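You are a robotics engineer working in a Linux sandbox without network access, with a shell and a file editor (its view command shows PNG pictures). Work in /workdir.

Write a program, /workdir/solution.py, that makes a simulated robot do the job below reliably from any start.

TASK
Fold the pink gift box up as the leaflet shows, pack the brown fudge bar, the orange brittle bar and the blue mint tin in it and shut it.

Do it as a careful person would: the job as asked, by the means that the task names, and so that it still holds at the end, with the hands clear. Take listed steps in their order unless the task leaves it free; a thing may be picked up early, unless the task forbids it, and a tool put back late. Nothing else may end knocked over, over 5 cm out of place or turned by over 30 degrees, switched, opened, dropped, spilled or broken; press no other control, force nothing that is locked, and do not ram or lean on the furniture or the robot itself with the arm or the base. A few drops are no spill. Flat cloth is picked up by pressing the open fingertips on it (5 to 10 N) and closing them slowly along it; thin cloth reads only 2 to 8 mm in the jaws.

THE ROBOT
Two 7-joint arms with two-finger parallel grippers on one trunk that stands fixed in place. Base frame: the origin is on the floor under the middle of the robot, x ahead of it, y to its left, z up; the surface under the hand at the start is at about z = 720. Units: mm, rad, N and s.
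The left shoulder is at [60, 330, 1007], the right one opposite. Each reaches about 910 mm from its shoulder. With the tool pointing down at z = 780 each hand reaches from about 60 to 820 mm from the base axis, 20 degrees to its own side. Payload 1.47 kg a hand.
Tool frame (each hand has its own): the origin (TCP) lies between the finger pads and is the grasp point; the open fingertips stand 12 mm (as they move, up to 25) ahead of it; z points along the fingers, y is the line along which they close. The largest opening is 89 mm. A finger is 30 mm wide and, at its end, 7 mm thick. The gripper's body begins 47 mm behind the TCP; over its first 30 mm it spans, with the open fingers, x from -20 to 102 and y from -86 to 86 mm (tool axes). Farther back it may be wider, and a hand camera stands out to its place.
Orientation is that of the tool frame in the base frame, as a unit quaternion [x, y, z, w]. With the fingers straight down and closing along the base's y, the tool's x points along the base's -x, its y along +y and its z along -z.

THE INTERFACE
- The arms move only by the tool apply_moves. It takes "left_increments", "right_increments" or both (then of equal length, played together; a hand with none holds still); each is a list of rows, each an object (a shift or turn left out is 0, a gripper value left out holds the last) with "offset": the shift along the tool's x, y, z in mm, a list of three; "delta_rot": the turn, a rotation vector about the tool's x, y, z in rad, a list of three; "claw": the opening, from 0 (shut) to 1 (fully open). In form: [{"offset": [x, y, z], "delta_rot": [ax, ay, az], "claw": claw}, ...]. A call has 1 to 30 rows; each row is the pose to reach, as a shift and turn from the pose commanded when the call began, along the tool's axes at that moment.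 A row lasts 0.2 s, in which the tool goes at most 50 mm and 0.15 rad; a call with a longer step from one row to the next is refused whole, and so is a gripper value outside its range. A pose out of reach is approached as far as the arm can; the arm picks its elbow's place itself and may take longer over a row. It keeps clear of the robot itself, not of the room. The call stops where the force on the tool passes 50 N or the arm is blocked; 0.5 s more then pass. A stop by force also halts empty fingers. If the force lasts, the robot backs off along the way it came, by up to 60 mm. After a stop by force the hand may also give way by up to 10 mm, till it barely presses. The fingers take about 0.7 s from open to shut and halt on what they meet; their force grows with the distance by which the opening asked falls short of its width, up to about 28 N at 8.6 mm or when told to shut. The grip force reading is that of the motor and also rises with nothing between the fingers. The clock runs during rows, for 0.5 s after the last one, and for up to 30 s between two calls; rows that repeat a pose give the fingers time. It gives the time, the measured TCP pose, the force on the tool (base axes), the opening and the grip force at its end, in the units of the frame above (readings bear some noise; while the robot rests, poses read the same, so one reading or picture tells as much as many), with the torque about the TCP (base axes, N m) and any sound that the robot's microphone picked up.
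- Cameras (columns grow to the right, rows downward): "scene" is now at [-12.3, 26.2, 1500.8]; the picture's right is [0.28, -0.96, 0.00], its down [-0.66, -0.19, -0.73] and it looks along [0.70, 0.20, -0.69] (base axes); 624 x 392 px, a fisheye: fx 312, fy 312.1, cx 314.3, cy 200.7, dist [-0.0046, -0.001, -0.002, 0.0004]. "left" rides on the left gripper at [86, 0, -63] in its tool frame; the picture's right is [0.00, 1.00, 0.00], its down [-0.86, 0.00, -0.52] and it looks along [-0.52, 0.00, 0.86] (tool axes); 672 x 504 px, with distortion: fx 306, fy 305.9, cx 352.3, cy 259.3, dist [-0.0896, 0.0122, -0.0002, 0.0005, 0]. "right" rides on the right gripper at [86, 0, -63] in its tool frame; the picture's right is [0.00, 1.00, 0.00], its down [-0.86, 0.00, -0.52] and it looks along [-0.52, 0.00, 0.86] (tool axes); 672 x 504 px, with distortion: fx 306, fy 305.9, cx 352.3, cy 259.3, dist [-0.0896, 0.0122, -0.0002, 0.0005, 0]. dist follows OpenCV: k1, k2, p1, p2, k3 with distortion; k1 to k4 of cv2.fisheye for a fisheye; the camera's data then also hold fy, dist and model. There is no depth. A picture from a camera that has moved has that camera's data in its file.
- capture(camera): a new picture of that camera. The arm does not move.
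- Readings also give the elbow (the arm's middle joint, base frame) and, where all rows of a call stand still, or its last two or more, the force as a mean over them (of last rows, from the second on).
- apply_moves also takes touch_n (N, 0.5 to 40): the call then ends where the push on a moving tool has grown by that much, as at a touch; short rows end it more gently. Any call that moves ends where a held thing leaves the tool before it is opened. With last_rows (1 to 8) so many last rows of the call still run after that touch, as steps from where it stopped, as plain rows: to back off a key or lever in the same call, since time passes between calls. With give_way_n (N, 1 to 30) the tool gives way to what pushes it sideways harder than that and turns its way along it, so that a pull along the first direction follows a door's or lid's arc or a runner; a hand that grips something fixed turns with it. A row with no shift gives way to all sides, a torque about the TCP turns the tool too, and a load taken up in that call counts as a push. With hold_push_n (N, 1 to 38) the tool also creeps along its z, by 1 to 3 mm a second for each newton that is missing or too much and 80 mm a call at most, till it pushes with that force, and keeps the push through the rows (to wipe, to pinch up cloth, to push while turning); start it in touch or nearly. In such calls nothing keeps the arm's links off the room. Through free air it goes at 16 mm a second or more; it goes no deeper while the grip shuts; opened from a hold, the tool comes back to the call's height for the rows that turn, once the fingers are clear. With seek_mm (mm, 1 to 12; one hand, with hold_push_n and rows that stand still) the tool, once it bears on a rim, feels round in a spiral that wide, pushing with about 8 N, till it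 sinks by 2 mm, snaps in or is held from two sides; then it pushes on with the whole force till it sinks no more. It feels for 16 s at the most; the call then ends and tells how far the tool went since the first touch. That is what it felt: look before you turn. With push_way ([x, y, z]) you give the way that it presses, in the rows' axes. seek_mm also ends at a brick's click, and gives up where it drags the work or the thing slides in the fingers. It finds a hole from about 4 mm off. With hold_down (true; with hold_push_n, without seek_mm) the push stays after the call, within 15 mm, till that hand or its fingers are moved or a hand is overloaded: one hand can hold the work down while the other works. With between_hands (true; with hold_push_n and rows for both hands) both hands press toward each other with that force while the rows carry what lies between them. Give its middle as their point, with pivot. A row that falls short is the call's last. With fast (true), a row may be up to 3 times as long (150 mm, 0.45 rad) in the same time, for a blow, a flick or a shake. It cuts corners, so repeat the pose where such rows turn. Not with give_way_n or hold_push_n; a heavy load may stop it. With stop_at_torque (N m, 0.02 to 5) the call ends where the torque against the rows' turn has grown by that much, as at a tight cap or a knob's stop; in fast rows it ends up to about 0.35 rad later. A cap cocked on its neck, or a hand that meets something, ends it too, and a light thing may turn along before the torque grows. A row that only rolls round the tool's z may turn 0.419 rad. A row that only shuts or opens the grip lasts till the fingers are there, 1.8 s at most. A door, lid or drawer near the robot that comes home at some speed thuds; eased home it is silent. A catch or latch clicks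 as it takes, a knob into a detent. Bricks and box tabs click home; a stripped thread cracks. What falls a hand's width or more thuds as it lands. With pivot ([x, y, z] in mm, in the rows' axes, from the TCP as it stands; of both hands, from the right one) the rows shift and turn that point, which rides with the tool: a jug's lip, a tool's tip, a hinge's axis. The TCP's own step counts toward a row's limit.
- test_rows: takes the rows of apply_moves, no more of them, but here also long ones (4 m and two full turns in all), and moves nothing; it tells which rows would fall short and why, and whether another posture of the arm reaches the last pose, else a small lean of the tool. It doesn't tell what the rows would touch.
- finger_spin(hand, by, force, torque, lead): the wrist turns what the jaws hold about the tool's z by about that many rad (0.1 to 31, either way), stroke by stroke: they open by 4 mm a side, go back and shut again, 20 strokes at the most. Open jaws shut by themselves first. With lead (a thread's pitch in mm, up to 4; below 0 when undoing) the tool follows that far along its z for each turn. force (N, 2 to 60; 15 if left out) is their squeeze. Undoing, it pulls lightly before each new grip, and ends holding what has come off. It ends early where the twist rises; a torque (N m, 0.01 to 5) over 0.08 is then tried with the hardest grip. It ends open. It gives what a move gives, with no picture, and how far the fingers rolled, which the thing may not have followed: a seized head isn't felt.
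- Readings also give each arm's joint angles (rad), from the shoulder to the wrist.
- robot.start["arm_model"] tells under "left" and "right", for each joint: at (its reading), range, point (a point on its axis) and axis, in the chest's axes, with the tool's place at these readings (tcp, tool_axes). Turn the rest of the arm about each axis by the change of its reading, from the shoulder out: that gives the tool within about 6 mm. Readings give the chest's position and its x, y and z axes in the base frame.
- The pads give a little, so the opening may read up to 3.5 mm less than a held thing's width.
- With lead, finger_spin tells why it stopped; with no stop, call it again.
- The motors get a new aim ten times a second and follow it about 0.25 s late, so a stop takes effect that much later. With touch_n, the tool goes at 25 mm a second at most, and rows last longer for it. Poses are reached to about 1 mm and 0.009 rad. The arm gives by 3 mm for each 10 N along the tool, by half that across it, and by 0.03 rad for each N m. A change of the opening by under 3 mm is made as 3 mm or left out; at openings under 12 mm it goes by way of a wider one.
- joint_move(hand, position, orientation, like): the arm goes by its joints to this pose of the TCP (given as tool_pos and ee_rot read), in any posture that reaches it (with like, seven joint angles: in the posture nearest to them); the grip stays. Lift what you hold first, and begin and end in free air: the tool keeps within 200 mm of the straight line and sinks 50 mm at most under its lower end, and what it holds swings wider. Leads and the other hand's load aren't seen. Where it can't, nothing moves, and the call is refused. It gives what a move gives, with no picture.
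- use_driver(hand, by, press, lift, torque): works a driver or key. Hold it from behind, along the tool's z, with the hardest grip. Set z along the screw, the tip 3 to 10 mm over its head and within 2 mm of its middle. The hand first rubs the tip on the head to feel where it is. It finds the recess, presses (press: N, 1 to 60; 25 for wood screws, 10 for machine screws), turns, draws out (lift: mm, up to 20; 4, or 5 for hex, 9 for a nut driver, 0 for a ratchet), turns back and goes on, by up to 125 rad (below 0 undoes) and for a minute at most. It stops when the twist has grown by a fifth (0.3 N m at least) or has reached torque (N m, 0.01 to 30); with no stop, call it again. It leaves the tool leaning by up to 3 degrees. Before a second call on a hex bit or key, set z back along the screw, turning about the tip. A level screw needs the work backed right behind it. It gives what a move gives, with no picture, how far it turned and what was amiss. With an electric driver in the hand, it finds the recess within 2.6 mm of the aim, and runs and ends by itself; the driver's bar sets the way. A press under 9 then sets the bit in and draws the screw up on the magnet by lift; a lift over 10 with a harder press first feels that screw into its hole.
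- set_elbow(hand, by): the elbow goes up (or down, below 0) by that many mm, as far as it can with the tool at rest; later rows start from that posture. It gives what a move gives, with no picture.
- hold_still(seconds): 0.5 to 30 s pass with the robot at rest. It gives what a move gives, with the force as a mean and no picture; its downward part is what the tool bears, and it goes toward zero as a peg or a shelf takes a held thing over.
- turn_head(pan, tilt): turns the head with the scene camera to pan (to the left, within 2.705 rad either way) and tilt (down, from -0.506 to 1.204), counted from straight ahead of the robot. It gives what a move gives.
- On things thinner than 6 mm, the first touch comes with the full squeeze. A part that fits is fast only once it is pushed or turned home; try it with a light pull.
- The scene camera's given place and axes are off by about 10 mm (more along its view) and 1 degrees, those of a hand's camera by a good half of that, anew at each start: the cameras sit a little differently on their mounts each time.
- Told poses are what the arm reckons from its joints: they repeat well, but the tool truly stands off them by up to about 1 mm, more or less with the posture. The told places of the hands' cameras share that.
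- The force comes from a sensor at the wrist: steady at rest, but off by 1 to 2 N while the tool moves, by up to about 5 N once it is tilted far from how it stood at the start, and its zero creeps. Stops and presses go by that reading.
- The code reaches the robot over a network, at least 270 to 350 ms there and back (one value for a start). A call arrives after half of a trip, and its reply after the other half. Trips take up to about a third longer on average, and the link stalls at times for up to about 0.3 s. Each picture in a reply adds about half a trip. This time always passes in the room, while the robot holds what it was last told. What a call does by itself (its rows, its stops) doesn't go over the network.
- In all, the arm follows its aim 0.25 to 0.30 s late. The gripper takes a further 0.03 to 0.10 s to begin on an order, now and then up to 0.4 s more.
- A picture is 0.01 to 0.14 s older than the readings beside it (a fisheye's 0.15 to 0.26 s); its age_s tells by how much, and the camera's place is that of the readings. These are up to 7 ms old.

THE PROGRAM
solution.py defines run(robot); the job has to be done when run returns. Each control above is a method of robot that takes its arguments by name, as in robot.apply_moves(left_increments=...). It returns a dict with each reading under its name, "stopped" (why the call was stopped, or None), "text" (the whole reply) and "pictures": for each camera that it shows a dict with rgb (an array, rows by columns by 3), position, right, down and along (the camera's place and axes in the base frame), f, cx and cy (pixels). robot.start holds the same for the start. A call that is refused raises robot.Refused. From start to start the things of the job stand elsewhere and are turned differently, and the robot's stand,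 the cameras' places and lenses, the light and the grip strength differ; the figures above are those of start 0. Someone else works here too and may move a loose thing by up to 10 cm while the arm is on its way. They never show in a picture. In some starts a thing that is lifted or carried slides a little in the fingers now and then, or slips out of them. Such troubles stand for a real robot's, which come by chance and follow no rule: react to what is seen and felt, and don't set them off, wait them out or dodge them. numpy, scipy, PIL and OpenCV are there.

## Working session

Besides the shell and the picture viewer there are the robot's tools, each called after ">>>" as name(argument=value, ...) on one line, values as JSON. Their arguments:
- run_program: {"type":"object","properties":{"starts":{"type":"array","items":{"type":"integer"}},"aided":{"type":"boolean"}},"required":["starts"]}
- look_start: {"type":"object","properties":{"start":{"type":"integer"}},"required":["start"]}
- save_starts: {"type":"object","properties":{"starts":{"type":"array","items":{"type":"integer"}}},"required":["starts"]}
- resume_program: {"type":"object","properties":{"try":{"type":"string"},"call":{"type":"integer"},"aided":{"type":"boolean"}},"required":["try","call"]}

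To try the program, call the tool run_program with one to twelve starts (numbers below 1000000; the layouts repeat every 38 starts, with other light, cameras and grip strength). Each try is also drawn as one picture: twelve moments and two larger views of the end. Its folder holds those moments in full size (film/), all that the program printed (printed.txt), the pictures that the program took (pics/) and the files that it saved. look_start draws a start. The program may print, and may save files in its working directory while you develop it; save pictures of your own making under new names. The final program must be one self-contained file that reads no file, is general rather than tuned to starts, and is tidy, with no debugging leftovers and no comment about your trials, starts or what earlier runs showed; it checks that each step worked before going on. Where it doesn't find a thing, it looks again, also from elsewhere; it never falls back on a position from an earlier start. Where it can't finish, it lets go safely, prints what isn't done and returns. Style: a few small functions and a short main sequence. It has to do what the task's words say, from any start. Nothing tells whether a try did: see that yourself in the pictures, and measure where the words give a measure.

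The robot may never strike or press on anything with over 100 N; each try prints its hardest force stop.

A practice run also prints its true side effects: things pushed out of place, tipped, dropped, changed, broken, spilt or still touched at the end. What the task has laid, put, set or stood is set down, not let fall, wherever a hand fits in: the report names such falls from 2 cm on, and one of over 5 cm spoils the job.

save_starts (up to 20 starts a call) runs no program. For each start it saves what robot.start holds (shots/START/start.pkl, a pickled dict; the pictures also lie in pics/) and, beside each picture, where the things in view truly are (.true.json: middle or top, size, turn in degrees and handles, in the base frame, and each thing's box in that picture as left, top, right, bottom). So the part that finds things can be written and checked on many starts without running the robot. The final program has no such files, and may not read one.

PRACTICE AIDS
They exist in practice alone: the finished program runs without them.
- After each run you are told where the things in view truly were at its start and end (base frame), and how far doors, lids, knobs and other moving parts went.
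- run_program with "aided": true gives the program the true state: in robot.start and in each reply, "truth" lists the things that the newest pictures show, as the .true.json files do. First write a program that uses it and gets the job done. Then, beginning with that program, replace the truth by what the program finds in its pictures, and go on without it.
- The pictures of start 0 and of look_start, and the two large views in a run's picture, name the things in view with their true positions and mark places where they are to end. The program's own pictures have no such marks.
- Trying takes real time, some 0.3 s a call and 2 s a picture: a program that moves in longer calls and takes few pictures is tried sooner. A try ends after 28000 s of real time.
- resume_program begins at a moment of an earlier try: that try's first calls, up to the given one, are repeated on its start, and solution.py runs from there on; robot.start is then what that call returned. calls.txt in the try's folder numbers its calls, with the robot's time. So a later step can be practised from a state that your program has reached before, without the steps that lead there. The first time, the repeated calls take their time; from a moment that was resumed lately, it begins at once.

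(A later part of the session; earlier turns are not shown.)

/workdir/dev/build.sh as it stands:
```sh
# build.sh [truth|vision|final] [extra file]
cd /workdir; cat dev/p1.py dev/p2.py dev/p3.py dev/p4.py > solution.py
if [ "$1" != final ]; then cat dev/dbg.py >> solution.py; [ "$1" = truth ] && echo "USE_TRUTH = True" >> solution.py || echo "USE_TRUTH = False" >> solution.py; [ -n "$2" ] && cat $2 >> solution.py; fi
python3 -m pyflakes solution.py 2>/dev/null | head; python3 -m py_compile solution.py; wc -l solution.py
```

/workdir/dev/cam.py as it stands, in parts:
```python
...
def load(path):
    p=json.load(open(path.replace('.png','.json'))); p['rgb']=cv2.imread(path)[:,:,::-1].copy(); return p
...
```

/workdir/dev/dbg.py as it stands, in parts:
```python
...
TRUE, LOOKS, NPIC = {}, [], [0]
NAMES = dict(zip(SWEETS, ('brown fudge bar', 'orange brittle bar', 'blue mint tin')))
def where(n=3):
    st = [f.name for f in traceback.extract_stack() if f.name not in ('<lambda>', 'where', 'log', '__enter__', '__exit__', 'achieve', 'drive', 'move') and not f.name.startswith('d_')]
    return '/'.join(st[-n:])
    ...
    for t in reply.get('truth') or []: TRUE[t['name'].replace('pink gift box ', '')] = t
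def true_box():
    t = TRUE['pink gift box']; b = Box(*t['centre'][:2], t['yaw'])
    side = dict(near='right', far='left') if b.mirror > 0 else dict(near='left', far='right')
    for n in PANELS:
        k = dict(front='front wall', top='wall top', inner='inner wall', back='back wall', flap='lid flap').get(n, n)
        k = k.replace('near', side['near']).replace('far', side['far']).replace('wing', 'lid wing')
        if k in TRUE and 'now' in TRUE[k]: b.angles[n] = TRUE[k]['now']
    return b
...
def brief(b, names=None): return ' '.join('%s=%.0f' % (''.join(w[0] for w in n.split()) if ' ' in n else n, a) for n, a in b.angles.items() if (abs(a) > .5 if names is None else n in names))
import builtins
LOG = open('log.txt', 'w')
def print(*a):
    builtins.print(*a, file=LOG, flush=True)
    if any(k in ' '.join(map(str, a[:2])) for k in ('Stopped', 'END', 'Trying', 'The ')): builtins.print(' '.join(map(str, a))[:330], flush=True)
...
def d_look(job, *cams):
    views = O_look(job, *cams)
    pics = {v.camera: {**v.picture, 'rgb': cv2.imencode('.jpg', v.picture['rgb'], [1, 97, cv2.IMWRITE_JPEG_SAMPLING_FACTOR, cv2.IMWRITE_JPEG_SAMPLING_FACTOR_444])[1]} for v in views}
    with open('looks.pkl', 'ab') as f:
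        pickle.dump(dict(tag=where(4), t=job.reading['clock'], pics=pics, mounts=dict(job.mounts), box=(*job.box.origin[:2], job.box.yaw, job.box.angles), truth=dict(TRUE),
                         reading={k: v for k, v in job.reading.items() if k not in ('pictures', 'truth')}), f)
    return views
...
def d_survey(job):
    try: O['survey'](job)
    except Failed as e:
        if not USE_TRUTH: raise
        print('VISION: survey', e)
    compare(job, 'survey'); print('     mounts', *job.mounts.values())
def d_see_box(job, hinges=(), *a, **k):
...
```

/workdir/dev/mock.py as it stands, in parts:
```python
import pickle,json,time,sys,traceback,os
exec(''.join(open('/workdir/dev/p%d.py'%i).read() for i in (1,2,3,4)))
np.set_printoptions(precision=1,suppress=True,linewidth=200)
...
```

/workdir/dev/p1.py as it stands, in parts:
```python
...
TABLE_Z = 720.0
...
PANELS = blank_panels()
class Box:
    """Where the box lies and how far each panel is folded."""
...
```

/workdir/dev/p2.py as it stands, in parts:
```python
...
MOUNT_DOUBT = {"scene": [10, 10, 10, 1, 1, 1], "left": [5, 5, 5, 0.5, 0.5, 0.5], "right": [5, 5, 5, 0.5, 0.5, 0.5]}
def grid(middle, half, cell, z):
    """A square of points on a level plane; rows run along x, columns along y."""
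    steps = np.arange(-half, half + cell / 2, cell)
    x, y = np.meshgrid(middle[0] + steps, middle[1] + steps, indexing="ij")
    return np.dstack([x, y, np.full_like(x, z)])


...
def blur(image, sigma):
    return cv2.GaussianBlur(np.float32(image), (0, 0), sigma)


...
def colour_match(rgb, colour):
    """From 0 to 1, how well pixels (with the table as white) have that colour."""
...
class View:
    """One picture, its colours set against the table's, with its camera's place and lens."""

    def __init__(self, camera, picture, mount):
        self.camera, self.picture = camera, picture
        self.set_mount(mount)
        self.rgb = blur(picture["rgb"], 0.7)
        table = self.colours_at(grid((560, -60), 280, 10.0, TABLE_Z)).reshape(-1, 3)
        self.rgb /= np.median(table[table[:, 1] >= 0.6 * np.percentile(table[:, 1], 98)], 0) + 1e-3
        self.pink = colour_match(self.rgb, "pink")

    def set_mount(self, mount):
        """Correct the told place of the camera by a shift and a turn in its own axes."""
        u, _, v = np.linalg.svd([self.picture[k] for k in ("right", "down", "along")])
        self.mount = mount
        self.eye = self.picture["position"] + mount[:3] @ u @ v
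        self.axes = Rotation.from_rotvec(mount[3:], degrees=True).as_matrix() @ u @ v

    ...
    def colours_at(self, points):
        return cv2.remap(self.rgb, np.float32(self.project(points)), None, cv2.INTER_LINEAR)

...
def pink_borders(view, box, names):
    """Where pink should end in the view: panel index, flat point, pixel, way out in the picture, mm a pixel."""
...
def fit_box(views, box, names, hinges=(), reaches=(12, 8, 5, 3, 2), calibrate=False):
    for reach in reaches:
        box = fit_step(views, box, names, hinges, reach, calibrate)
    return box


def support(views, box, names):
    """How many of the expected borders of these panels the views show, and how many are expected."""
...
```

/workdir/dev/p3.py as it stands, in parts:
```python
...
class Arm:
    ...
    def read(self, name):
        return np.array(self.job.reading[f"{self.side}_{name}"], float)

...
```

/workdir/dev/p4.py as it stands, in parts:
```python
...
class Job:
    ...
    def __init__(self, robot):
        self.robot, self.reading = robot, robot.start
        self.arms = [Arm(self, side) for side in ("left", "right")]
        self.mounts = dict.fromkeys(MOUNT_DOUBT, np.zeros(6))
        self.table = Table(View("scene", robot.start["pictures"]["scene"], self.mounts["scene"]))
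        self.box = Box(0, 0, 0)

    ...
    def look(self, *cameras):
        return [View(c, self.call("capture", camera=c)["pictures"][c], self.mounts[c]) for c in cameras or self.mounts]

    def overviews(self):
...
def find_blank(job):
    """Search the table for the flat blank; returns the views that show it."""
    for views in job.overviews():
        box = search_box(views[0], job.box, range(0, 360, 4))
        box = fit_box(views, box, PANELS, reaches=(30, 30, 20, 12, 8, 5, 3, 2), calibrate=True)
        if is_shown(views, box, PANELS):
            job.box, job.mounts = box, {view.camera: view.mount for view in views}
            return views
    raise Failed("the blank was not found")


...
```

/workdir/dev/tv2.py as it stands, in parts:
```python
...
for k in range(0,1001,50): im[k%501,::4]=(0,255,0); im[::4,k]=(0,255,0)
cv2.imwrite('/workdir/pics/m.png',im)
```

```bash
cd /workdir && cat > dev/off.py <<'E'
import pickle,json,time,sys,glob
exec(''.join(open('/workdir/dev/p%d.py'%i).read() for i in (1,2,3,4)))
np.set_printoptions(precision=1,suppress=True,linewidth=200)
_d=open('/workdir/dev/dbg.py').read(); TRUE={}
exec(_d[_d.index('NAMES ='):_d.index('def where')]+_d[_d.index('def true_box'):_d.index('import builtins')])
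def shot(s):
    st=pickle.load(open(f'/workdir/shots/{s}/start.pkl','rb')); T={}
    for c in ('scene','left','right'):
        for t in json.load(open(f'/workdir/shots/{s}/pics/000_{c}.true.json'))['things']: T[t['name']]=t
    return st,[View(c,st['pictures'][c],np.zeros(6)) for c in ('scene','left','right')],T
def looks(run):
    "list of dicts tag,t,pics,mounts,box,truth,reading"
    f=open(glob.glob(f'/workdir/runs/{run}/looks.pkl')[0],'rb'); L=[]
    while f.peek(1): L.append(pickle.load(f))
    return L
def views_of(l,mounts=None): return [View(c,{**p,'rgb':cv2.imdecode(p['rgb'],1)},(mounts or l['mounts'])[c]) for c,p in l['pics'].items()]
def truth_of(l): TRUE.clear(); TRUE.update(l['truth']); return true_box()
def draw(v,box=None,pink=False,label=''):
    im=np.uint8(np.dstack([v.pink]*3)*255) if pink else v.picture['rgb'][...,::-1].copy()
    if box:
        for p in pink_borders(v,box,PANELS)[2]: cv2.circle(im,tuple(np.int32(p*8)),6,(0,255,0),-1,cv2.LINE_AA,3)
    cv2.putText(im,label,(4,16),0,0.5,(0,255,255),1); return cv2.copyMakeBorder(im,0,504-im.shape[0],0,672-im.shape[1],0)
def sheet(ims,cols=3,sc=0.66):
    ims=[cv2.resize(i,None,fx=sc,fy=sc,interpolation=cv2.INTER_AREA) for i in ims]
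    while len(ims)%cols: ims.append(ims[0]*0)
    cv2.imwrite('/workdir/pics/m.png',np.vstack([np.hstack(ims[i:i+cols]) for i in range(0,len(ims),cols)]))
E
cat > /tmp/a.py <<'E'
exec(open('/workdir/dev/off.py').read())
L=[l for l in looks('041*') if 'survey' in l['tag']]
V=[views_of(l)[0] for l in L]; b=fit_box(V,Box(*L[0]['box']),PANELS,reaches=(16,12,8,5,3,2,2),calibrate=True)
print(b.origin,b.yaw,[np.round(support([v],b,PANELS)) for v in V],[v.mount for v in V[::3]])
sheet([draw(v,b) for v in V[1:]],3,0.6)
E
python3 /tmp/a.py
```

```text
[533.8  17.1 720. ] -1.5253200543154657 [array([236., 259.]), array([208., 324.]), array([228., 326.]), array([115., 251.]), array([205., 314.]), array([164., 310.]), array([ 16., 206.])] [array([ 3.7,  6.6,  6. ,  0.1, -0.7, -0.3]), array([-8.7,  3.9, -9.3, -0.5, -0.2, -0.4]), array([ 0.9,  1.7,  3.3,  0.3, -0.2, -0. ])]
```

View /workdir/pics/m.png

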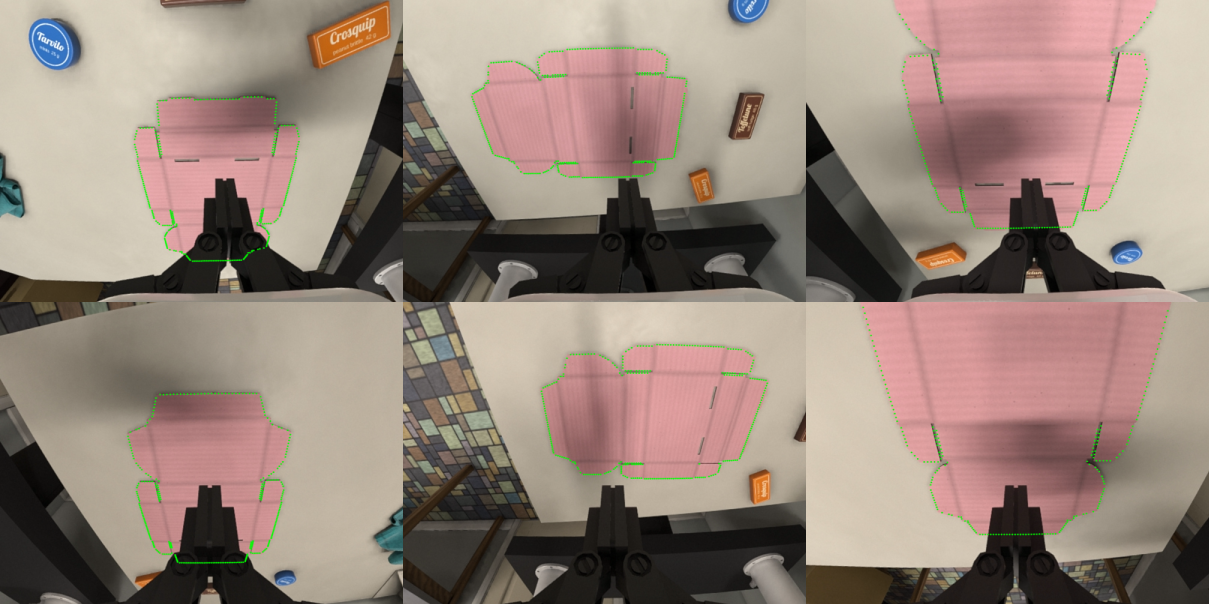

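```bash
cd /workdir && python3 - <<'E'
s=open('dev/p2.py').read()
a=s.index("    def __init__(self, camera, picture, mount):"); b=s.index("    def set_mount")
s=s[:a]+'''    def __init__(self, camera, picture, mount, white=None):
        self.camera, self.picture = camera, picture
        self.set_mount(mount)
        self.rgb = blur(picture["rgb"], 0.7)
        self.white = self.table_colour() if white is None else white
        self.rgb /= self.white
        self.pink = colour_match(self.rgb, "pink")

    def table_colour(self):
        table = self.colours_at(grid((560, -60), 280, 10.0, TABLE_Z)).reshape(-1, 3)
        return np.median(table[table[:, 1] >= 0.6 * np.percentile(table[:, 1], 98)], 0) + 1e-3

'''+s[b:]
open('dev/p2.py','w').write(s)
s=open('dev/p4.py').read()
s=s.replace("        self.mounts = dict.fromkeys(MOUNT_DOUBT, np.zeros(6))\n","        self.cameras = dict.fromkeys(MOUNT_DOUBT, (np.zeros(6), None))\n").replace('self.mounts["scene"]))','*self.cameras["scene"]))')
s=s.replace('''self.mounts[c]) for c in cameras or self.mounts]
''','''*self.cameras[c]) for c in cameras or self.cameras]

    def adopt(self, box, views):
        """Keep the box's place, and the cameras' mounts and whites, that these views gave."""
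        self.box, self.cameras = box, {view.camera: (view.mount, view.white) for view in views}
''').replace("job.box, job.mounts = box, {view.camera: view.mount for view in views}","job.adopt(box, views)")
open('dev/p4.py','w').write(s)
s=open('dev/dbg.py').read()
s=s.replace("mounts=dict(job.mounts)","mounts=dict(job.cameras)").replace("*job.mounts.values()","*[c[0] for c in job.cameras.values()]")
open('dev/dbg.py','w').write(s)
E
sed -i "s/,(mounts or l\['mounts'\])\[c\])/,*(mounts or l['mounts'])[c])/" dev/off.py; python3 dev/mock.py 9 | head -1; bash dev/build.sh truth
```

```text
9 500,13,-45 -> 530,20,0 r:f0>540,-240 rS45(0.0) lD61(-0.0) r:f0 r:b0 r:m0 t=861 pics=98
1413 solution.py
```

>>> run_program(starts=[0,2,11,21,25,30], aided=true)

```text
start 0: the program ran to its end; ended at 1064 s after 500 calls; force stops 0; side effects: none; picture: runs/042_start0/film.png
truly, at the start (base frame, mm): pink gift box middle [578.0, -157.0, 721.0], turned 162.0 degrees; brown fudge bar middle [395.0, -17.0, 728.0], turned 39.0 degrees; pink gift box inside top [577.0, -159.0, 723.0], turned 162.0 degrees; orange brittle bar middle [352.0, -178.0, 728.0], turned -81.0 degrees; blue mint tin middle [807.0, -279.0, 728.0], turned 98.0 degrees; pink gift box right front ear middle [506.0, -52.0, 721.0], turned to -0.0 degrees (shut 90.0, open 0.0); pink gift box right lid wing middle [444.0, -271.0, 721.0], turned to 0.0 degrees (shut 90.0, open 0.0); pink gift box lid flap middle [510.0, -360.0, 721.0], turned to 0.0 degrees (shut 90.0, open 0.0); pink gift box inner wall middle [616.0, -42.0, 721.0], turned to 0.0 degrees (shut 90.0, open 0.0); pink gift box right side middle [482.0, -125.0, 721.0], turned to -0.0 degrees (shut 90.0, open 0.0);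 pink gift box lid middle [531.0, -297.0, 721.0], turned to 0.0 degrees (shut 90.0, open 0.0); pink gift box wall top middle [609.0, -63.0, 721.0], turned to -0.0 degrees (shut 90.0, open 0.0); pink gift box front wall middle [602.0, -85.0, 721.0], turned to -0.0 degrees (shut 90.0, open 0.0); pink gift box right back ear middle [458.0, -197.0, 721.0], turned to 0.0 degrees (shut 90.0, open 0.0); pink gift box back wall middle [554.0, -230.0, 721.0], turned to 0.0 degrees (shut 90.0, open 0.0); pink gift box left lid wing middle [617.0, -328.0, 721.0], turned to 0.0 degrees (shut 90.0, open 0.0)
truly, at the end (base frame, mm): pink gift box inside top [544.0, -39.0, 723.0], turned 176.0 degrees; pink gift box back wall middle [540.0, -95.0, 741.0], turned to 86.9 degrees (shut 90.0, open 0.0); pink gift box right lid wing middle [468.0, -36.0, 745.0], turned to 93.5 degrees (shut 90.0, open 0.0); pink gift box lid middle [544.0, -44.0, 759.0], turned to 94.8 degrees (shut 90.0, open 0.0); pink gift box right side middle [463.0, -31.0, 741.0], turned to 90.5 degrees (shut 90.0, open 0.0); pink gift box wall top middle [548.0, 16.0, 761.0], turned to 80.8 degrees (shut 90.0, open 0.0); pink gift box front wall middle [549.0, 20.0, 741.0], turned to 89.3 degrees (shut 90.0, open 0.0); pink gift box inner wall middle [548.0, 13.0, 742.0], turned to 98.0 degrees (shut 90.0, open 0.0); pink gift box lid flap middle [548.0, 8.0, 742.0], turned to 84.5 degrees (shut 90.0, open 0.0)
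truly, parts that move: pink gift box right front ear turns from 90 (shut) to 0 (open) degrees: -0 at the start, -74.5 to 159.5 on the way, 89.5 at the end; pink gift box right lid wing turns from 90 (shut) to 0 (open) degrees: 0 at the start, 0 to 158 on the way, 93.5 at the end; pink gift box lid flap turns from 90 (shut) to 0 (open) degrees: 0 at the start, 0 to 111.1 on the way, 84.5 at the end; pink gift box inner wall turns from 90 (shut) to 0 (open) degrees: 0 at the start, 0 to 98.9 on the way, 98 at the end; pink gift box right side turns from 90 (shut) to 0 (open) degrees: -0 at the start, -0 to 159.2 on the way, 90.5 at the end; pink gift box lid turns from 90 (shut) to 0 (open) degrees: 0 at the start, 0 to 94.8 on the way, 94.8 at the end; pink gift box wall top turns from 90 (shut) to 0 (open) degrees: -0 at the start, -0 to 98.5 on the way, 80.8 at the end; pink gift box front wall turns from 90 (shut) to 0 (open) degrees: -0 at the start, -0 to 90.7 on the way, 89.3 at the end
Trying again to lay the blank ready: the fudge bar was not gripped
Trying again to lay the blank ready: stopped (left hand): the held thing left the tool; the commanded pose is now the measured one
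Trying again to lay the blank ready: stopped (right hand): the held thing left the tool; the commanded pose is now the measured one
The box is folded, packed and shut.
1062 END front=89 top=81 inner=98 back=87 lid=95 flap=84 ns=90 nw=94 nfe=90 nbe=89 fs=91 fw=100 ffe=90 fbe=89 [-50   7   3]-1 [49  4  3]0 [0 3 3]-86

start 2: the program ran to its end; ended at 1322 s after 649 calls; force stops 1, the hardest at 50 N; side effects: none; picture: runs/042_start2/film.png
truly, at the start (base frame, mm): pink gift box middle [508.0, -210.0, 721.0], turned -53.0 degrees; brown fudge bar middle [355.0, 10.0, 728.0], turned -108.0 degrees; pink gift box inside top [510.0, -209.0, 723.0], turned -53.0 degrees; orange brittle bar middle [309.0, -195.0, 728.0], turned 133.0 degrees; blue mint tin middle [717.0, -335.0, 728.0], turned 149.0 degrees; pink gift box left back ear middle [509.0, -84.0, 721.0], turned to 0.0 degrees (shut 90.0, open 0.0); pink gift box left lid wing middle [574.0, -48.0, 721.0], turned to 0.0 degrees (shut 90.0, open 0.0); pink gift box left side middle [448.0, -129.0, 721.0], turned to -0.0 degrees (shut 90.0, open 0.0); pink gift box lid middle [627.0, -122.0, 721.0], turned to 0.0 degrees (shut 90.0, open 0.0); pink gift box back wall middle [570.0, -165.0, 721.0], turned to 0.0 degrees (shut 90.0, open 0.0); pink gift box lid flap middle [680.0, -83.0, 721.0], turned to 0.0 degrees (shut 90.0, open 0.0); pink gift box inner wall middle [411.0, -282.0, 721.0], turned to 0.0 degrees (shut 90.0, open 0.0); pink gift box left front ear middle [386.0, -175.0, 721.0], turned to -0.0 degrees (shut 90.0, open 0.0); pink gift box wall top middle [429.0, -269.0, 721.0], turned to -0.0 degrees (shut 90.0, open 0.0); pink gift box front wall middle [447.0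, -255.0, 721.0], turned to -0.0 degrees (shut 90.0, open 0.0); pink gift box right front ear middle [506.0, -337.0, 721.0], turned to -0.0 degrees (shut 90.0, open 0.0)
truly, at the end (base frame, mm): pink gift box inside top [550.0, 23.0, 723.0], turned 3.0 degrees; pink gift box back wall middle [548.0, 78.0, 741.0], turned to 86.9 degrees (shut 90.0, open 0.0); pink gift box left lid wing middle [474.0, 22.0, 745.0], turned to 93.2 degrees (shut 90.0, open 0.0); pink gift box wall top middle [553.0, -33.0, 761.0], turned to 80.9 degrees (shut 90.0, open 0.0); pink gift box left side middle [469.0, 17.0, 741.0], turned to 90.2 degrees (shut 90.0, open 0.0); pink gift box lid middle [550.0, 28.0, 759.0], turned to 94.3 degrees (shut 90.0, open 0.0); pink gift box front wall middle [553.0, -36.0, 741.0], turned to 89.3 degrees (shut 90.0, open 0.0); pink gift box inner wall middle [553.0, -29.0, 742.0], turned to 97.9 degrees (shut 90.0, open 0.0); pink gift box lid flap middle [553.0, -24.0, 743.0], turned to 85.0 degrees (shut 90.0, open 0.0)
truly, parts that move: pink gift box left back ear turns from 90 (shut) to 0 (open) degrees: 0 at the start, -74.2 to 155.6 on the way, 89.3 at the end; pink gift box left lid wing turns from 90 (shut) to 0 (open) degrees: 0 at the start, 0 to 157.8 on the way, 93.2 at the end; pink gift box left side turns from 90 (shut) to 0 (open) degrees: -0 at the start, -0 to 159.1 on the way, 90.2 at the end; pink gift box lid turns from 90 (shut) to 0 (open) degrees: 0 at the start, 0 to 94.3 on the way, 94.3 at the end; pink gift box back wall turns from 90 (shut) to 0 (open) degrees: 0 at the start, -0.3 to 90.9 on the way, 86.9 at the end; pink gift box lid flap turns from 90 (shut) to 0 (open) degrees: 0 at the start, 0 to 113.4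 on the way, 85 at the end; pink gift box inner wall turns from 90 (shut) to 0 (open) degrees: 0 at the start, -0.2 to 99.5 on the way, 97.9 at the end; pink gift box left front ear turns from 90 (shut) to 0 (open) degrees: -0 at the start, -74.3 to 158.2 on the way, 89.5 at the end
Trying again to lay the blank ready: stopped in row 6 (right hand): the force on the tool passed its limit at 50 N (the readings are from after the stop); the commanded pose is now the measured one
The box is folded, packed and shut.
1321 END front=89 top=81 inner=98 back=87 lid=94 flap=85 ns=90 nw=93 nfe=90 nbe=89 fs=90 fw=100 ffe=90 fbe=89 [-48   6   3]0 [50  8  3]-1 [1 7 3]87

start 11: the program ran to its end; ended at 615 s after 276 calls; force stops 0; side effects: none; picture: runs/042_start11/film.png
truly, at the start (base frame, mm): pink gift box middle [546.0, -45.0, 721.0], turned -70.0 degrees; brown fudge bar middle [334.0, 90.0, 728.0], turned -5.0 degrees; pink gift box inside top [548.0, -44.0, 723.0], turned -70.0 degrees; orange brittle bar middle [478.0, -265.0, 728.0], turned -134.0 degrees; blue mint tin middle [780.0, -295.0, 728.0], turned -140.0 degrees; pink gift box left lid wing middle [656.0, 92.0, 721.0], turned to 0.0 degrees (shut 90.0, open 0.0); pink gift box left back ear middle [583.0, 76.0, 721.0], turned to 0.0 degrees (shut 90.0, open 0.0); pink gift box left side middle [512.0, 51.0, 721.0], turned to -0.0 degrees (shut 90.0, open 0.0); pink gift box lid middle [685.0, 5.0, 721.0], turned to 0.0 degrees (shut 90.0, open 0.0); pink gift box lid flap middle [747.0, 28.0, 721.0], turned to 0.0 degrees (shut 90.0, open 0.0); pink gift box back wall middle [618.0, -19.0, 721.0], turned to 0.0 degrees (shut 90.0, open 0.0); pink gift box left front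 ear middle [439.0, 24.0, 721.0], turned to -0.0 degrees (shut 90.0, open 0.0); pink gift box right lid wing middle [718.0, -79.0, 721.0], turned to 0.0 degrees (shut 90.0, open 0.0); pink gift box inner wall middle [432.0, -86.0, 721.0], turned to 0.0 degrees (shut 90.0, open 0.0); pink gift box right back ear middle [652.0, -114.0, 721.0], turned to 0.0 degrees (shut 90.0, open 0.0); pink gift box right front ear middle [508.0, -166.0, 721.0], turned to -0.0 degrees (shut 90.0, open 0.0)
truly, at the end (base frame, mm): pink gift box middle [557.0, 64.0, 722.0], turned 16.0 degrees; brown fudge bar middle [334.0, 90.0, 728.0], turned -5.0 degrees; pink gift box inside top [556.0, 65.0, 723.0], turned 16.0 degrees; orange brittle bar middle [431.0, -260.0, 728.0], turned 180.0 degrees; blue mint tin middle [780.0, -295.0, 728.0], turned -140.0 degrees; pink gift box left lid wing middle [428.0, 182.0, 722.0], turned to 0.2 degrees (shut 90.0, open 0.0); pink gift box lid flap middle [497.0, 269.0, 722.0], turned to 0.1 degrees (shut 90.0, open 0.0); pink gift box lid middle [516.0, 205.0, 722.0], turned to 0.0 degrees (shut 90.0, open 0.0); pink gift box left back ear middle [484.0, 100.0, 741.0], turned to 85.2 degrees (shut 90.0, open 0.0); pink gift box back wall middle [536.0, 137.0, 722.0], turned to -0.0 degrees (shut 90.0, open 0.0); pink gift box right lid wing middle [603.0, 233.0, 722.0], turned to 0.2 degrees (shut 90.0, open 0.0); pink gift box left side middle [478.0, 41.0, 741.0], turned to 88.6 degrees (shut 90.0, open 0.0); pink gift box right back ear middle [598.0, 133.0, 740.0], turned to 85.9 degrees (shut 90.0, open 0.0); pink gift box left front ear middle [516.0, -3.0, 741.0], turned to 90.6 degrees (shut 90.0, open 0.0); pink gift box right side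 middle [635.0, 86.0, 741.0], turned to 91.5 degrees (shut 90.0, open 0.0); pink gift box inner wall middle [591.0, -53.0, 722.0], turned to 0.0 degrees (shut 90.0, open 0.0)
truly, parts that move: pink gift box left lid wing turns from 90 (shut) to 0 (open) degrees: 0 at the start, 0 to 0.2 on the way, 0.2 at the end; pink gift box left back ear turns from 90 (shut) to 0 (open) degrees: 0 at the start, -73.7 to 152.9 on the way, 85.2 at the end; pink gift box left side turns from 90 (shut) to 0 (open) degrees: -0 at the start, -0 to 158.9 on the way, 88.6 at the end; pink gift box lid turns from 90 (shut) to 0 (open) degrees: 0 at the start, 0 to 0.2 on the way, 0 at the end; pink gift box lid flap turns from 90 (shut) to 0 (open) degrees: 0 at the start, 0 to 0.1 on the way, 0.1 at the end; pink gift box back wall turns from 90 (shut) to 0 (open) degrees: 0 at the start, -0.3 to 1.3 on the way, -0 at the end; pink gift box left front ear turns from 90 (shut) to 0 (open) degrees: -0 at the start, -73.7 to 156.7 on the way, 90.6 at the end; pink gift box right lid wing turns from 90 (shut) to 0 (open) degrees: 0 at the start, 0 to 0.2 on the way, 0.2 at the end
Stopped: could not fold the front ears in. Not done: fold the ears in; lock the front wall; fold the wings and the flap in; raise the back wall and the lid; pack the sweets; shut the box.
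 614 END ns=89 nfe=91 nbe=85 fs=92 ffe=55 fbe=86 [207  86   0]69 [ 210 -277    0]74 [-115 -407    0]74

start 21: the program ran to its end; ended at 1093 s after 510 calls; force stops 0; side effects: none; picture: runs/042_start21/film.png
truly, at the start (base frame, mm): pink gift box middle [594.0, -158.0, 722.0], turned -115.0 degrees; brown fudge bar middle [262.0, 70.0, 728.0], turned 83.0 degrees; pink gift box inside top [596.0, -159.0, 724.0], turned -115.0 degrees; orange brittle bar middle [290.0, -163.0, 728.0], turned 80.0 degrees; blue mint tin middle [630.0, -381.0, 728.0], turned 168.0 degrees; pink gift box right side middle [551.0, -250.0, 722.0], turned to 0.0 degrees (shut 90.0, open 0.0); pink gift box right front ear middle [481.0, -217.0, 722.0], turned to 0.1 degrees (shut 90.0, open 0.0); pink gift box right back ear middle [619.0, -282.0, 722.0], turned to -0.0 degrees (shut 90.0, open 0.0); pink gift box inner wall middle [484.0, -106.0, 722.0], turned to 0.0 degrees (shut 90.0, open 0.0); pink gift box left front ear middle [567.0, -34.0, 722.0], turned to -0.0 degrees (shut 90.0, open 0.0); pink gift box wall top middle [504.0, -116.0, 722.0], turned to 0.0 degrees (shut 90.0, open 0.0); pink gift box right lid wing middle [690.0, -305.0, 722.0], turned to -0.0 degrees (shut 90.0, open 0.0); pink gift box front wall middle [525.0, -126.0, 722.0], turned to -0.0 degrees (shut 90.0, open 0.0); pink gift box back wall middle [663.0, -191.0, 722.0], turned to 0.1 degrees (shut 90.0, open 0.0); pink gift box left side middle [637.0, -67.0, 723.0], turned to -0.0 degrees (shut 90.0, open 0.0); pink gift box lid middle [727.0, -222.0, 723.0], turned to 0.0 degrees (shut 90.0, open 0.0)
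truly, at the end (base frame, mm): pink gift box inside top [558.0, -60.0, 723.0], turned -171.0 degrees; pink gift box right lid wing middle [483.0, -76.0, 745.0], turned to 92.7 degrees (shut 90.0, open 0.0); pink gift box right side middle [477.0, -72.0, 741.0], turned to 90.5 degrees (shut 90.0, open 0.0); pink gift box back wall middle [567.0, -116.0, 741.0], turned to 87.0 degrees (shut 90.0, open 0.0); pink gift box lid middle [559.0, -66.0, 759.0], turned to 94.8 degrees (shut 90.0, open 0.0); pink gift box wall top middle [549.0, -6.0, 761.0], turned to 80.8 degrees (shut 90.0, open 0.0); pink gift box inner wall middle [550.0, -10.0, 742.0], turned to 98.0 degrees (shut 90.0, open 0.0); pink gift box front wall middle [549.0, -3.0, 741.0], turned to 89.3 degrees (shut 90.0, open 0.0)
truly, parts that move: pink gift box right side turns from 90 (shut) to 0 (open) degrees: 0 at the start, 0 to 158.9 on the way, 90.5 at the end; pink gift box right front ear turns from 90 (shut) to 0 (open) degrees: 0.1 at the start, -73.6 to 154.5 on the way, 89.5 at the end; pink gift box right back ear turns from 90 (shut) to 0 (open) degrees: -0 at the start, -73.5 to 151.7 on the way, 89.3 at the end; pink gift box inner wall turns from 90 (shut) to 0 (open) degrees: 0 at the start, 0 to 108.6 on the way, 98 at the end; pink gift box left front ear turns from 90 (shut) to 0 (open) degrees: -0 at the start, -77.3 to 151.7 on the way, 89.5 at the end; pink gift box wall top turns from 90 (shut) to 0 (open) degrees: 0 at the start, 0 to 98.5 on the way, 80.8 at the end; pink gift box right lid wing turns from 90 (shut) to 0 (open) degrees: -0 at the start, -0 to 156.8 on the way, 92.7 at the end; pink gift box front wall turns from 90 (shut) to 0 (open) degrees: -0 at the start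, -0 to 90.7 on the way, 89.3 at the end
Trying again to fold the near wing in: stopped in row 4 (left hand): the arm was blocked; the commanded pose is now the measured one
The box is folded, packed and shut.
1092 END front=89 top=81 inner=98 back=87 lid=95 flap=84 ns=90 nw=93 nfe=90 nbe=89 fs=91 fw=101 ffe=90 fbe=89 [-49   7   3]-1 [50  6  3]-1 [0 3 3]81

start 25: the program ran to its end; ended at 587 s after 276 calls; force stops 0; side effects: none; picture: runs/042_start25/film.png
truly, at the start (base frame, mm): pink gift box middle [506.0, -73.0, 721.0], turned 39.0 degrees; brown fudge bar middle [315.0, -75.0, 728.0], turned -168.0 degrees; pink gift box inside top [505.0, -71.0, 723.0], turned 39.0 degrees; orange brittle bar middle [456.0, -262.0, 728.0], turned -98.0 degrees; blue mint tin middle [830.0, -199.0, 728.0], turned -49.0 degrees; pink gift box left front ear middle [476.0, -196.0, 721.0], turned to -0.0 degrees (shut 90.0, open 0.0); pink gift box lid middle [413.0, 42.0, 721.0], turned to 0.0 degrees (shut 90.0, open 0.0); pink gift box left side middle [427.0, -136.0, 721.0], turned to -0.0 degrees (shut 90.0, open 0.0); pink gift box lid flap middle [371.0, 93.0, 721.0], turned to 0.0 degrees (shut 90.0, open 0.0); pink gift box left lid wing middle [341.0, -14.0, 721.0], turned to 0.0 degrees (shut 90.0, open 0.0); pink gift box back wall middle [458.0, -13.0, 721.0], turned to 0.0 degrees (shut 90.0, open 0.0); pink gift box inner wall middle [583.0, -167.0, 721.0], turned to 0.0 degrees (shut 90.0, open 0.0); pink gift box wall top middle [568.0, -150.0, 721.0], turned to -0.0 degrees (shut 90.0, open 0.0); pink gift box right lid wing middle [482.0, 101.0, 721.0], turned to 0.0 degrees (shut 90.0, open 0.0); pink gift box left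 back ear middle [380.0, -77.0, 721.0], turned to 0.0 degrees (shut 90.0, open 0.0); pink gift box front wall middle [554.0, -132.0, 721.0], turned to -0.0 degrees (shut 90.0, open 0.0)
truly, at the end (base frame, mm): pink gift box middle [554.0, 38.0, 722.0], turned 16.0 degrees; brown fudge bar middle [303.0, -152.0, 728.0], turned -160.0 degrees; pink gift box inside top [554.0, 40.0, 723.0], turned 16.0 degrees; orange brittle bar middle [450.0, -290.0, 728.0], turned 180.0 degrees; blue mint tin middle [830.0, -199.0, 728.0], turned -49.0 degrees; pink gift box lid flap middle [495.0, 243.0, 722.0], turned to 0.0 degrees (shut 90.0, open 0.0); pink gift box left lid wing middle [425.0, 157.0, 722.0], turned to 0.2 degrees (shut 90.0, open 0.0); pink gift box lid middle [514.0, 180.0, 722.0], turned to 0.0 degrees (shut 90.0, open 0.0); pink gift box left back ear middle [482.0, 74.0, 741.0], turned to 85.6 degrees (shut 90.0, open 0.0); pink gift box back wall middle [533.0, 111.0, 722.0], turned to -0.0 degrees (shut 90.0, open 0.0); pink gift box right lid wing middle [600.0, 207.0, 722.0], turned to 0.2 degrees (shut 90.0, open 0.0); pink gift box right back ear middle [595.0, 107.0, 740.0], turned to 85.4 degrees (shut 90.0, open 0.0); pink gift box left side middle [475.0, 15.0, 741.0], turned to 88.5 degrees (shut 90.0, open 0.0); pink gift box left front ear middle [514.0, -30.0, 742.0], turned to 88.3 degrees (shut 90.0, open 0.0); pink gift box inner wall middle [588.0, -79.0, 722.0], turned to 0.0 degrees (shut 90.0, open 0.0); pink gift box wall top middle [582.0, -57.0, 722.0], turned to 0.2 degrees (shut 90.0, open 0.0)
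truly, parts that move: pink gift box left front ear turns from 90 (shut) to 0 (open) degrees: -0 at the start, -74.3 to 156.4 on the way, 88.3 at the end; pink gift box lid turns from 90 (shut) to 0 (open) degrees: 0 at the start, 0 to 0.3 on the way, 0 at the end; pink gift box left side turns from 90 (shut) to 0 (open) degrees: -0 at the start, -0 to 159.1 on the way, 88.5 at the end; pink gift box lid flap turns from 90 (shut) to 0 (open) degrees: 0 at the start, 0 to 0 on the way, 0 at the end; pink gift box left lid wing turns from 90 (shut) to 0 (open) degrees: 0 at the start, 0 to 0.2 on the way, 0.2 at the end; pink gift box back wall turns from 90 (shut) to 0 (open) degrees: 0 at the start, -0.4 to 1.4 on the way, -0 at the end; pink gift box inner wall turns from 90 (shut) to 0 (open) degrees: 0 at the start, 0 to 0 on the way, 0 at the end; pink gift box wall top turns from 90 (shut) to 0 (open) degrees: -0 at the start, -0 to 0.2 on the way, 0.2 at the end
Trying again to lay the blank ready: the fudge bar was not gripped
Stopped: could not fold the front ears in. Not done: fold the ears in; lock the front wall; fold the wings and the flap in; raise the back wall and the lid; pack the sweets; shut the box.
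 586 END ns=88 nfe=88 nbe=86 fs=92 ffe=55 fbe=85 [ 294 -113    0]-86 [ 190 -287    0]74 [-200 -304    0]74

start 30: the program ran to its end; ended at 936 s after 444 calls; force stops 0; side effects: none; picture: runs/042_start30/film.png
truly, at the start (base frame, mm): pink gift box middle [518.0, -189.0, 721.0], turned 93.0 degrees; brown fudge bar middle [374.0, -1.0, 728.0], turned 174.0 degrees; pink gift box inside top [516.0, -189.0, 723.0], turned 93.0 degrees; orange brittle bar middle [376.0, 84.0, 728.0], turned -26.0 degrees; blue mint tin middle [848.0, -133.0, 728.0], turned -86.0 degrees; pink gift box left back ear middle [448.0, -294.0, 721.0], turned to 0.0 degrees (shut 90.0, open 0.0); pink gift box left lid wing middle [374.0, -289.0, 721.0], turned to 0.0 degrees (shut 90.0, open 0.0); pink gift box left side middle [524.0, -290.0, 721.0], turned to -0.0 degrees (shut 90.0, open 0.0); pink gift box back wall middle [442.0, -194.0, 721.0], turned to 0.0 degrees (shut 90.0, open 0.0); pink gift box lid middle [371.0, -198.0, 721.0], turned to 0.0 degrees (shut 90.0, open 0.0); pink gift box lid flap middle [304.0, -202.0, 721.0], turned to 0.0 degrees (shut 90.0, open 0.0); pink gift box left front ear middle [601.0, -286.0, 721.0], turned to -0.0 degrees (shut 90.0, open 0.0); pink gift box right back ear middle [437.0, -93.0, 721.0], turned to 0.0 degrees (shut 90.0, open 0.0); pink gift box right side middle [512.0, -88.0, 721.0], turned to -0.0 degrees (shut 90.0, open 0.0); pink gift box right lid wing middle [363.0, -107.0, 721.0], turned to 0.0 degrees (shut 90.0, open 0.0); pink gift box front wall middle [594.0, -185.0, 721.0], turned to -0.0 degrees (shut 90.0, open 0.0)
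truly, at the end (base frame, mm): pink gift box middle [528.0, -43.0, 721.0], turned -177.0 degrees; brown fudge bar middle [566.0, -47.0, 731.0], turned -87.0 degrees; pink gift box inside top [528.0, -45.0, 723.0], turned -177.0 degrees; orange brittle bar middle [544.0, 241.0, 728.0], turned 0.0 degrees; blue mint tin middle [848.0, -133.0, 728.0], turned -86.0 degrees; pink gift box lid flap middle [536.0, -185.0, 843.0], turned to 54.9 degrees (shut 90.0, open 0.0); pink gift box right lid wing middle [458.0, -155.0, 796.0], turned to 92.9 degrees (shut 90.0, open 0.0); pink gift box lid middle [535.0, -161.0, 786.0], turned to 21.2 degrees (shut 90.0, open 0.0); pink gift box left lid wing middle [609.0, -147.0, 796.0], turned to 99.7 degrees (shut 90.0, open 0.0); pink gift box right back ear middle [472.0, -101.0, 740.0], turned to 86.1 degrees (shut 90.0, open 0.0); pink gift box back wall middle [532.0, -116.0, 733.0], turned to 34.4 degrees (shut 90.0, open 0.0); pink gift box right side middle [447.0, -48.0, 741.0], turned to 90.9 degrees (shut 90.0, open 0.0); pink gift box left back ear middle [590.0, -95.0, 740.0], turned to 85.9 degrees (shut 90.0, open 0.0); pink gift box wall top middle [525.0, 10.0, 761.0], turned to 80.7 degrees (shut 90.0, open 0.0); pink gift box front wall middle [525.0, 13.0, 741.0], turned to 89.3 degrees (shut 90.0, open 0.0); pink gift box inner wall middle [526.0, 6.0, 742.0], turned to 98.1 degrees (shut 90.0, open 0.0)
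truly, parts that move: pink gift box left back ear turns from 90 (shut) to 0 (open) degrees: 0 at the start, -76.9 to 154 on the way, 85.9 at the end; pink gift box left lid wing turns from 90 (shut) to 0 (open) degrees: 0 at the start, 0 to 169 on the way, 99.7 at the end; pink gift box left side turns from 90 (shut) to 0 (open) degrees: -0 at the start, -0 to 159.9 on the way, 90.9 at the end; pink gift box back wall turns from 90 (shut) to 0 (open) degrees: 0 at the start, -0.3 to 68.5 on the way, 34.4 at the end; pink gift box lid turns from 90 (shut) to 0 (open) degrees: 0 at the start, 0 to 42.3 on the way, 21.2 at the end; pink gift box lid flap turns from 90 (shut) to 0 (open) degrees: 0 at the start, 0 to 102.7 on the way, 54.9 at the end; pink gift box left front ear turns from 90 (shut) to 0 (open) degrees: -0 at the start, -76.9 to 151.2 on the way, 89.5 at the end; pink gift box right back ear turns from 90 (shut) to 0 (open) degrees: 0 at the start, -73.9 to 154.5 on the way, 86.1 at the end
Stopped: the brittle bar was not gripped. Not done: pack the sweets; shut the box.
 935 END front=89 top=81 inner=98 back=34 lid=21 flap=55 ns=91 nw=93 nfe=90 nbe=86 fs=91 fw=100 ffe=90 fbe=86 [-38   6   3]0 [ -31 -283    0]87 [-315  107    0]87
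```

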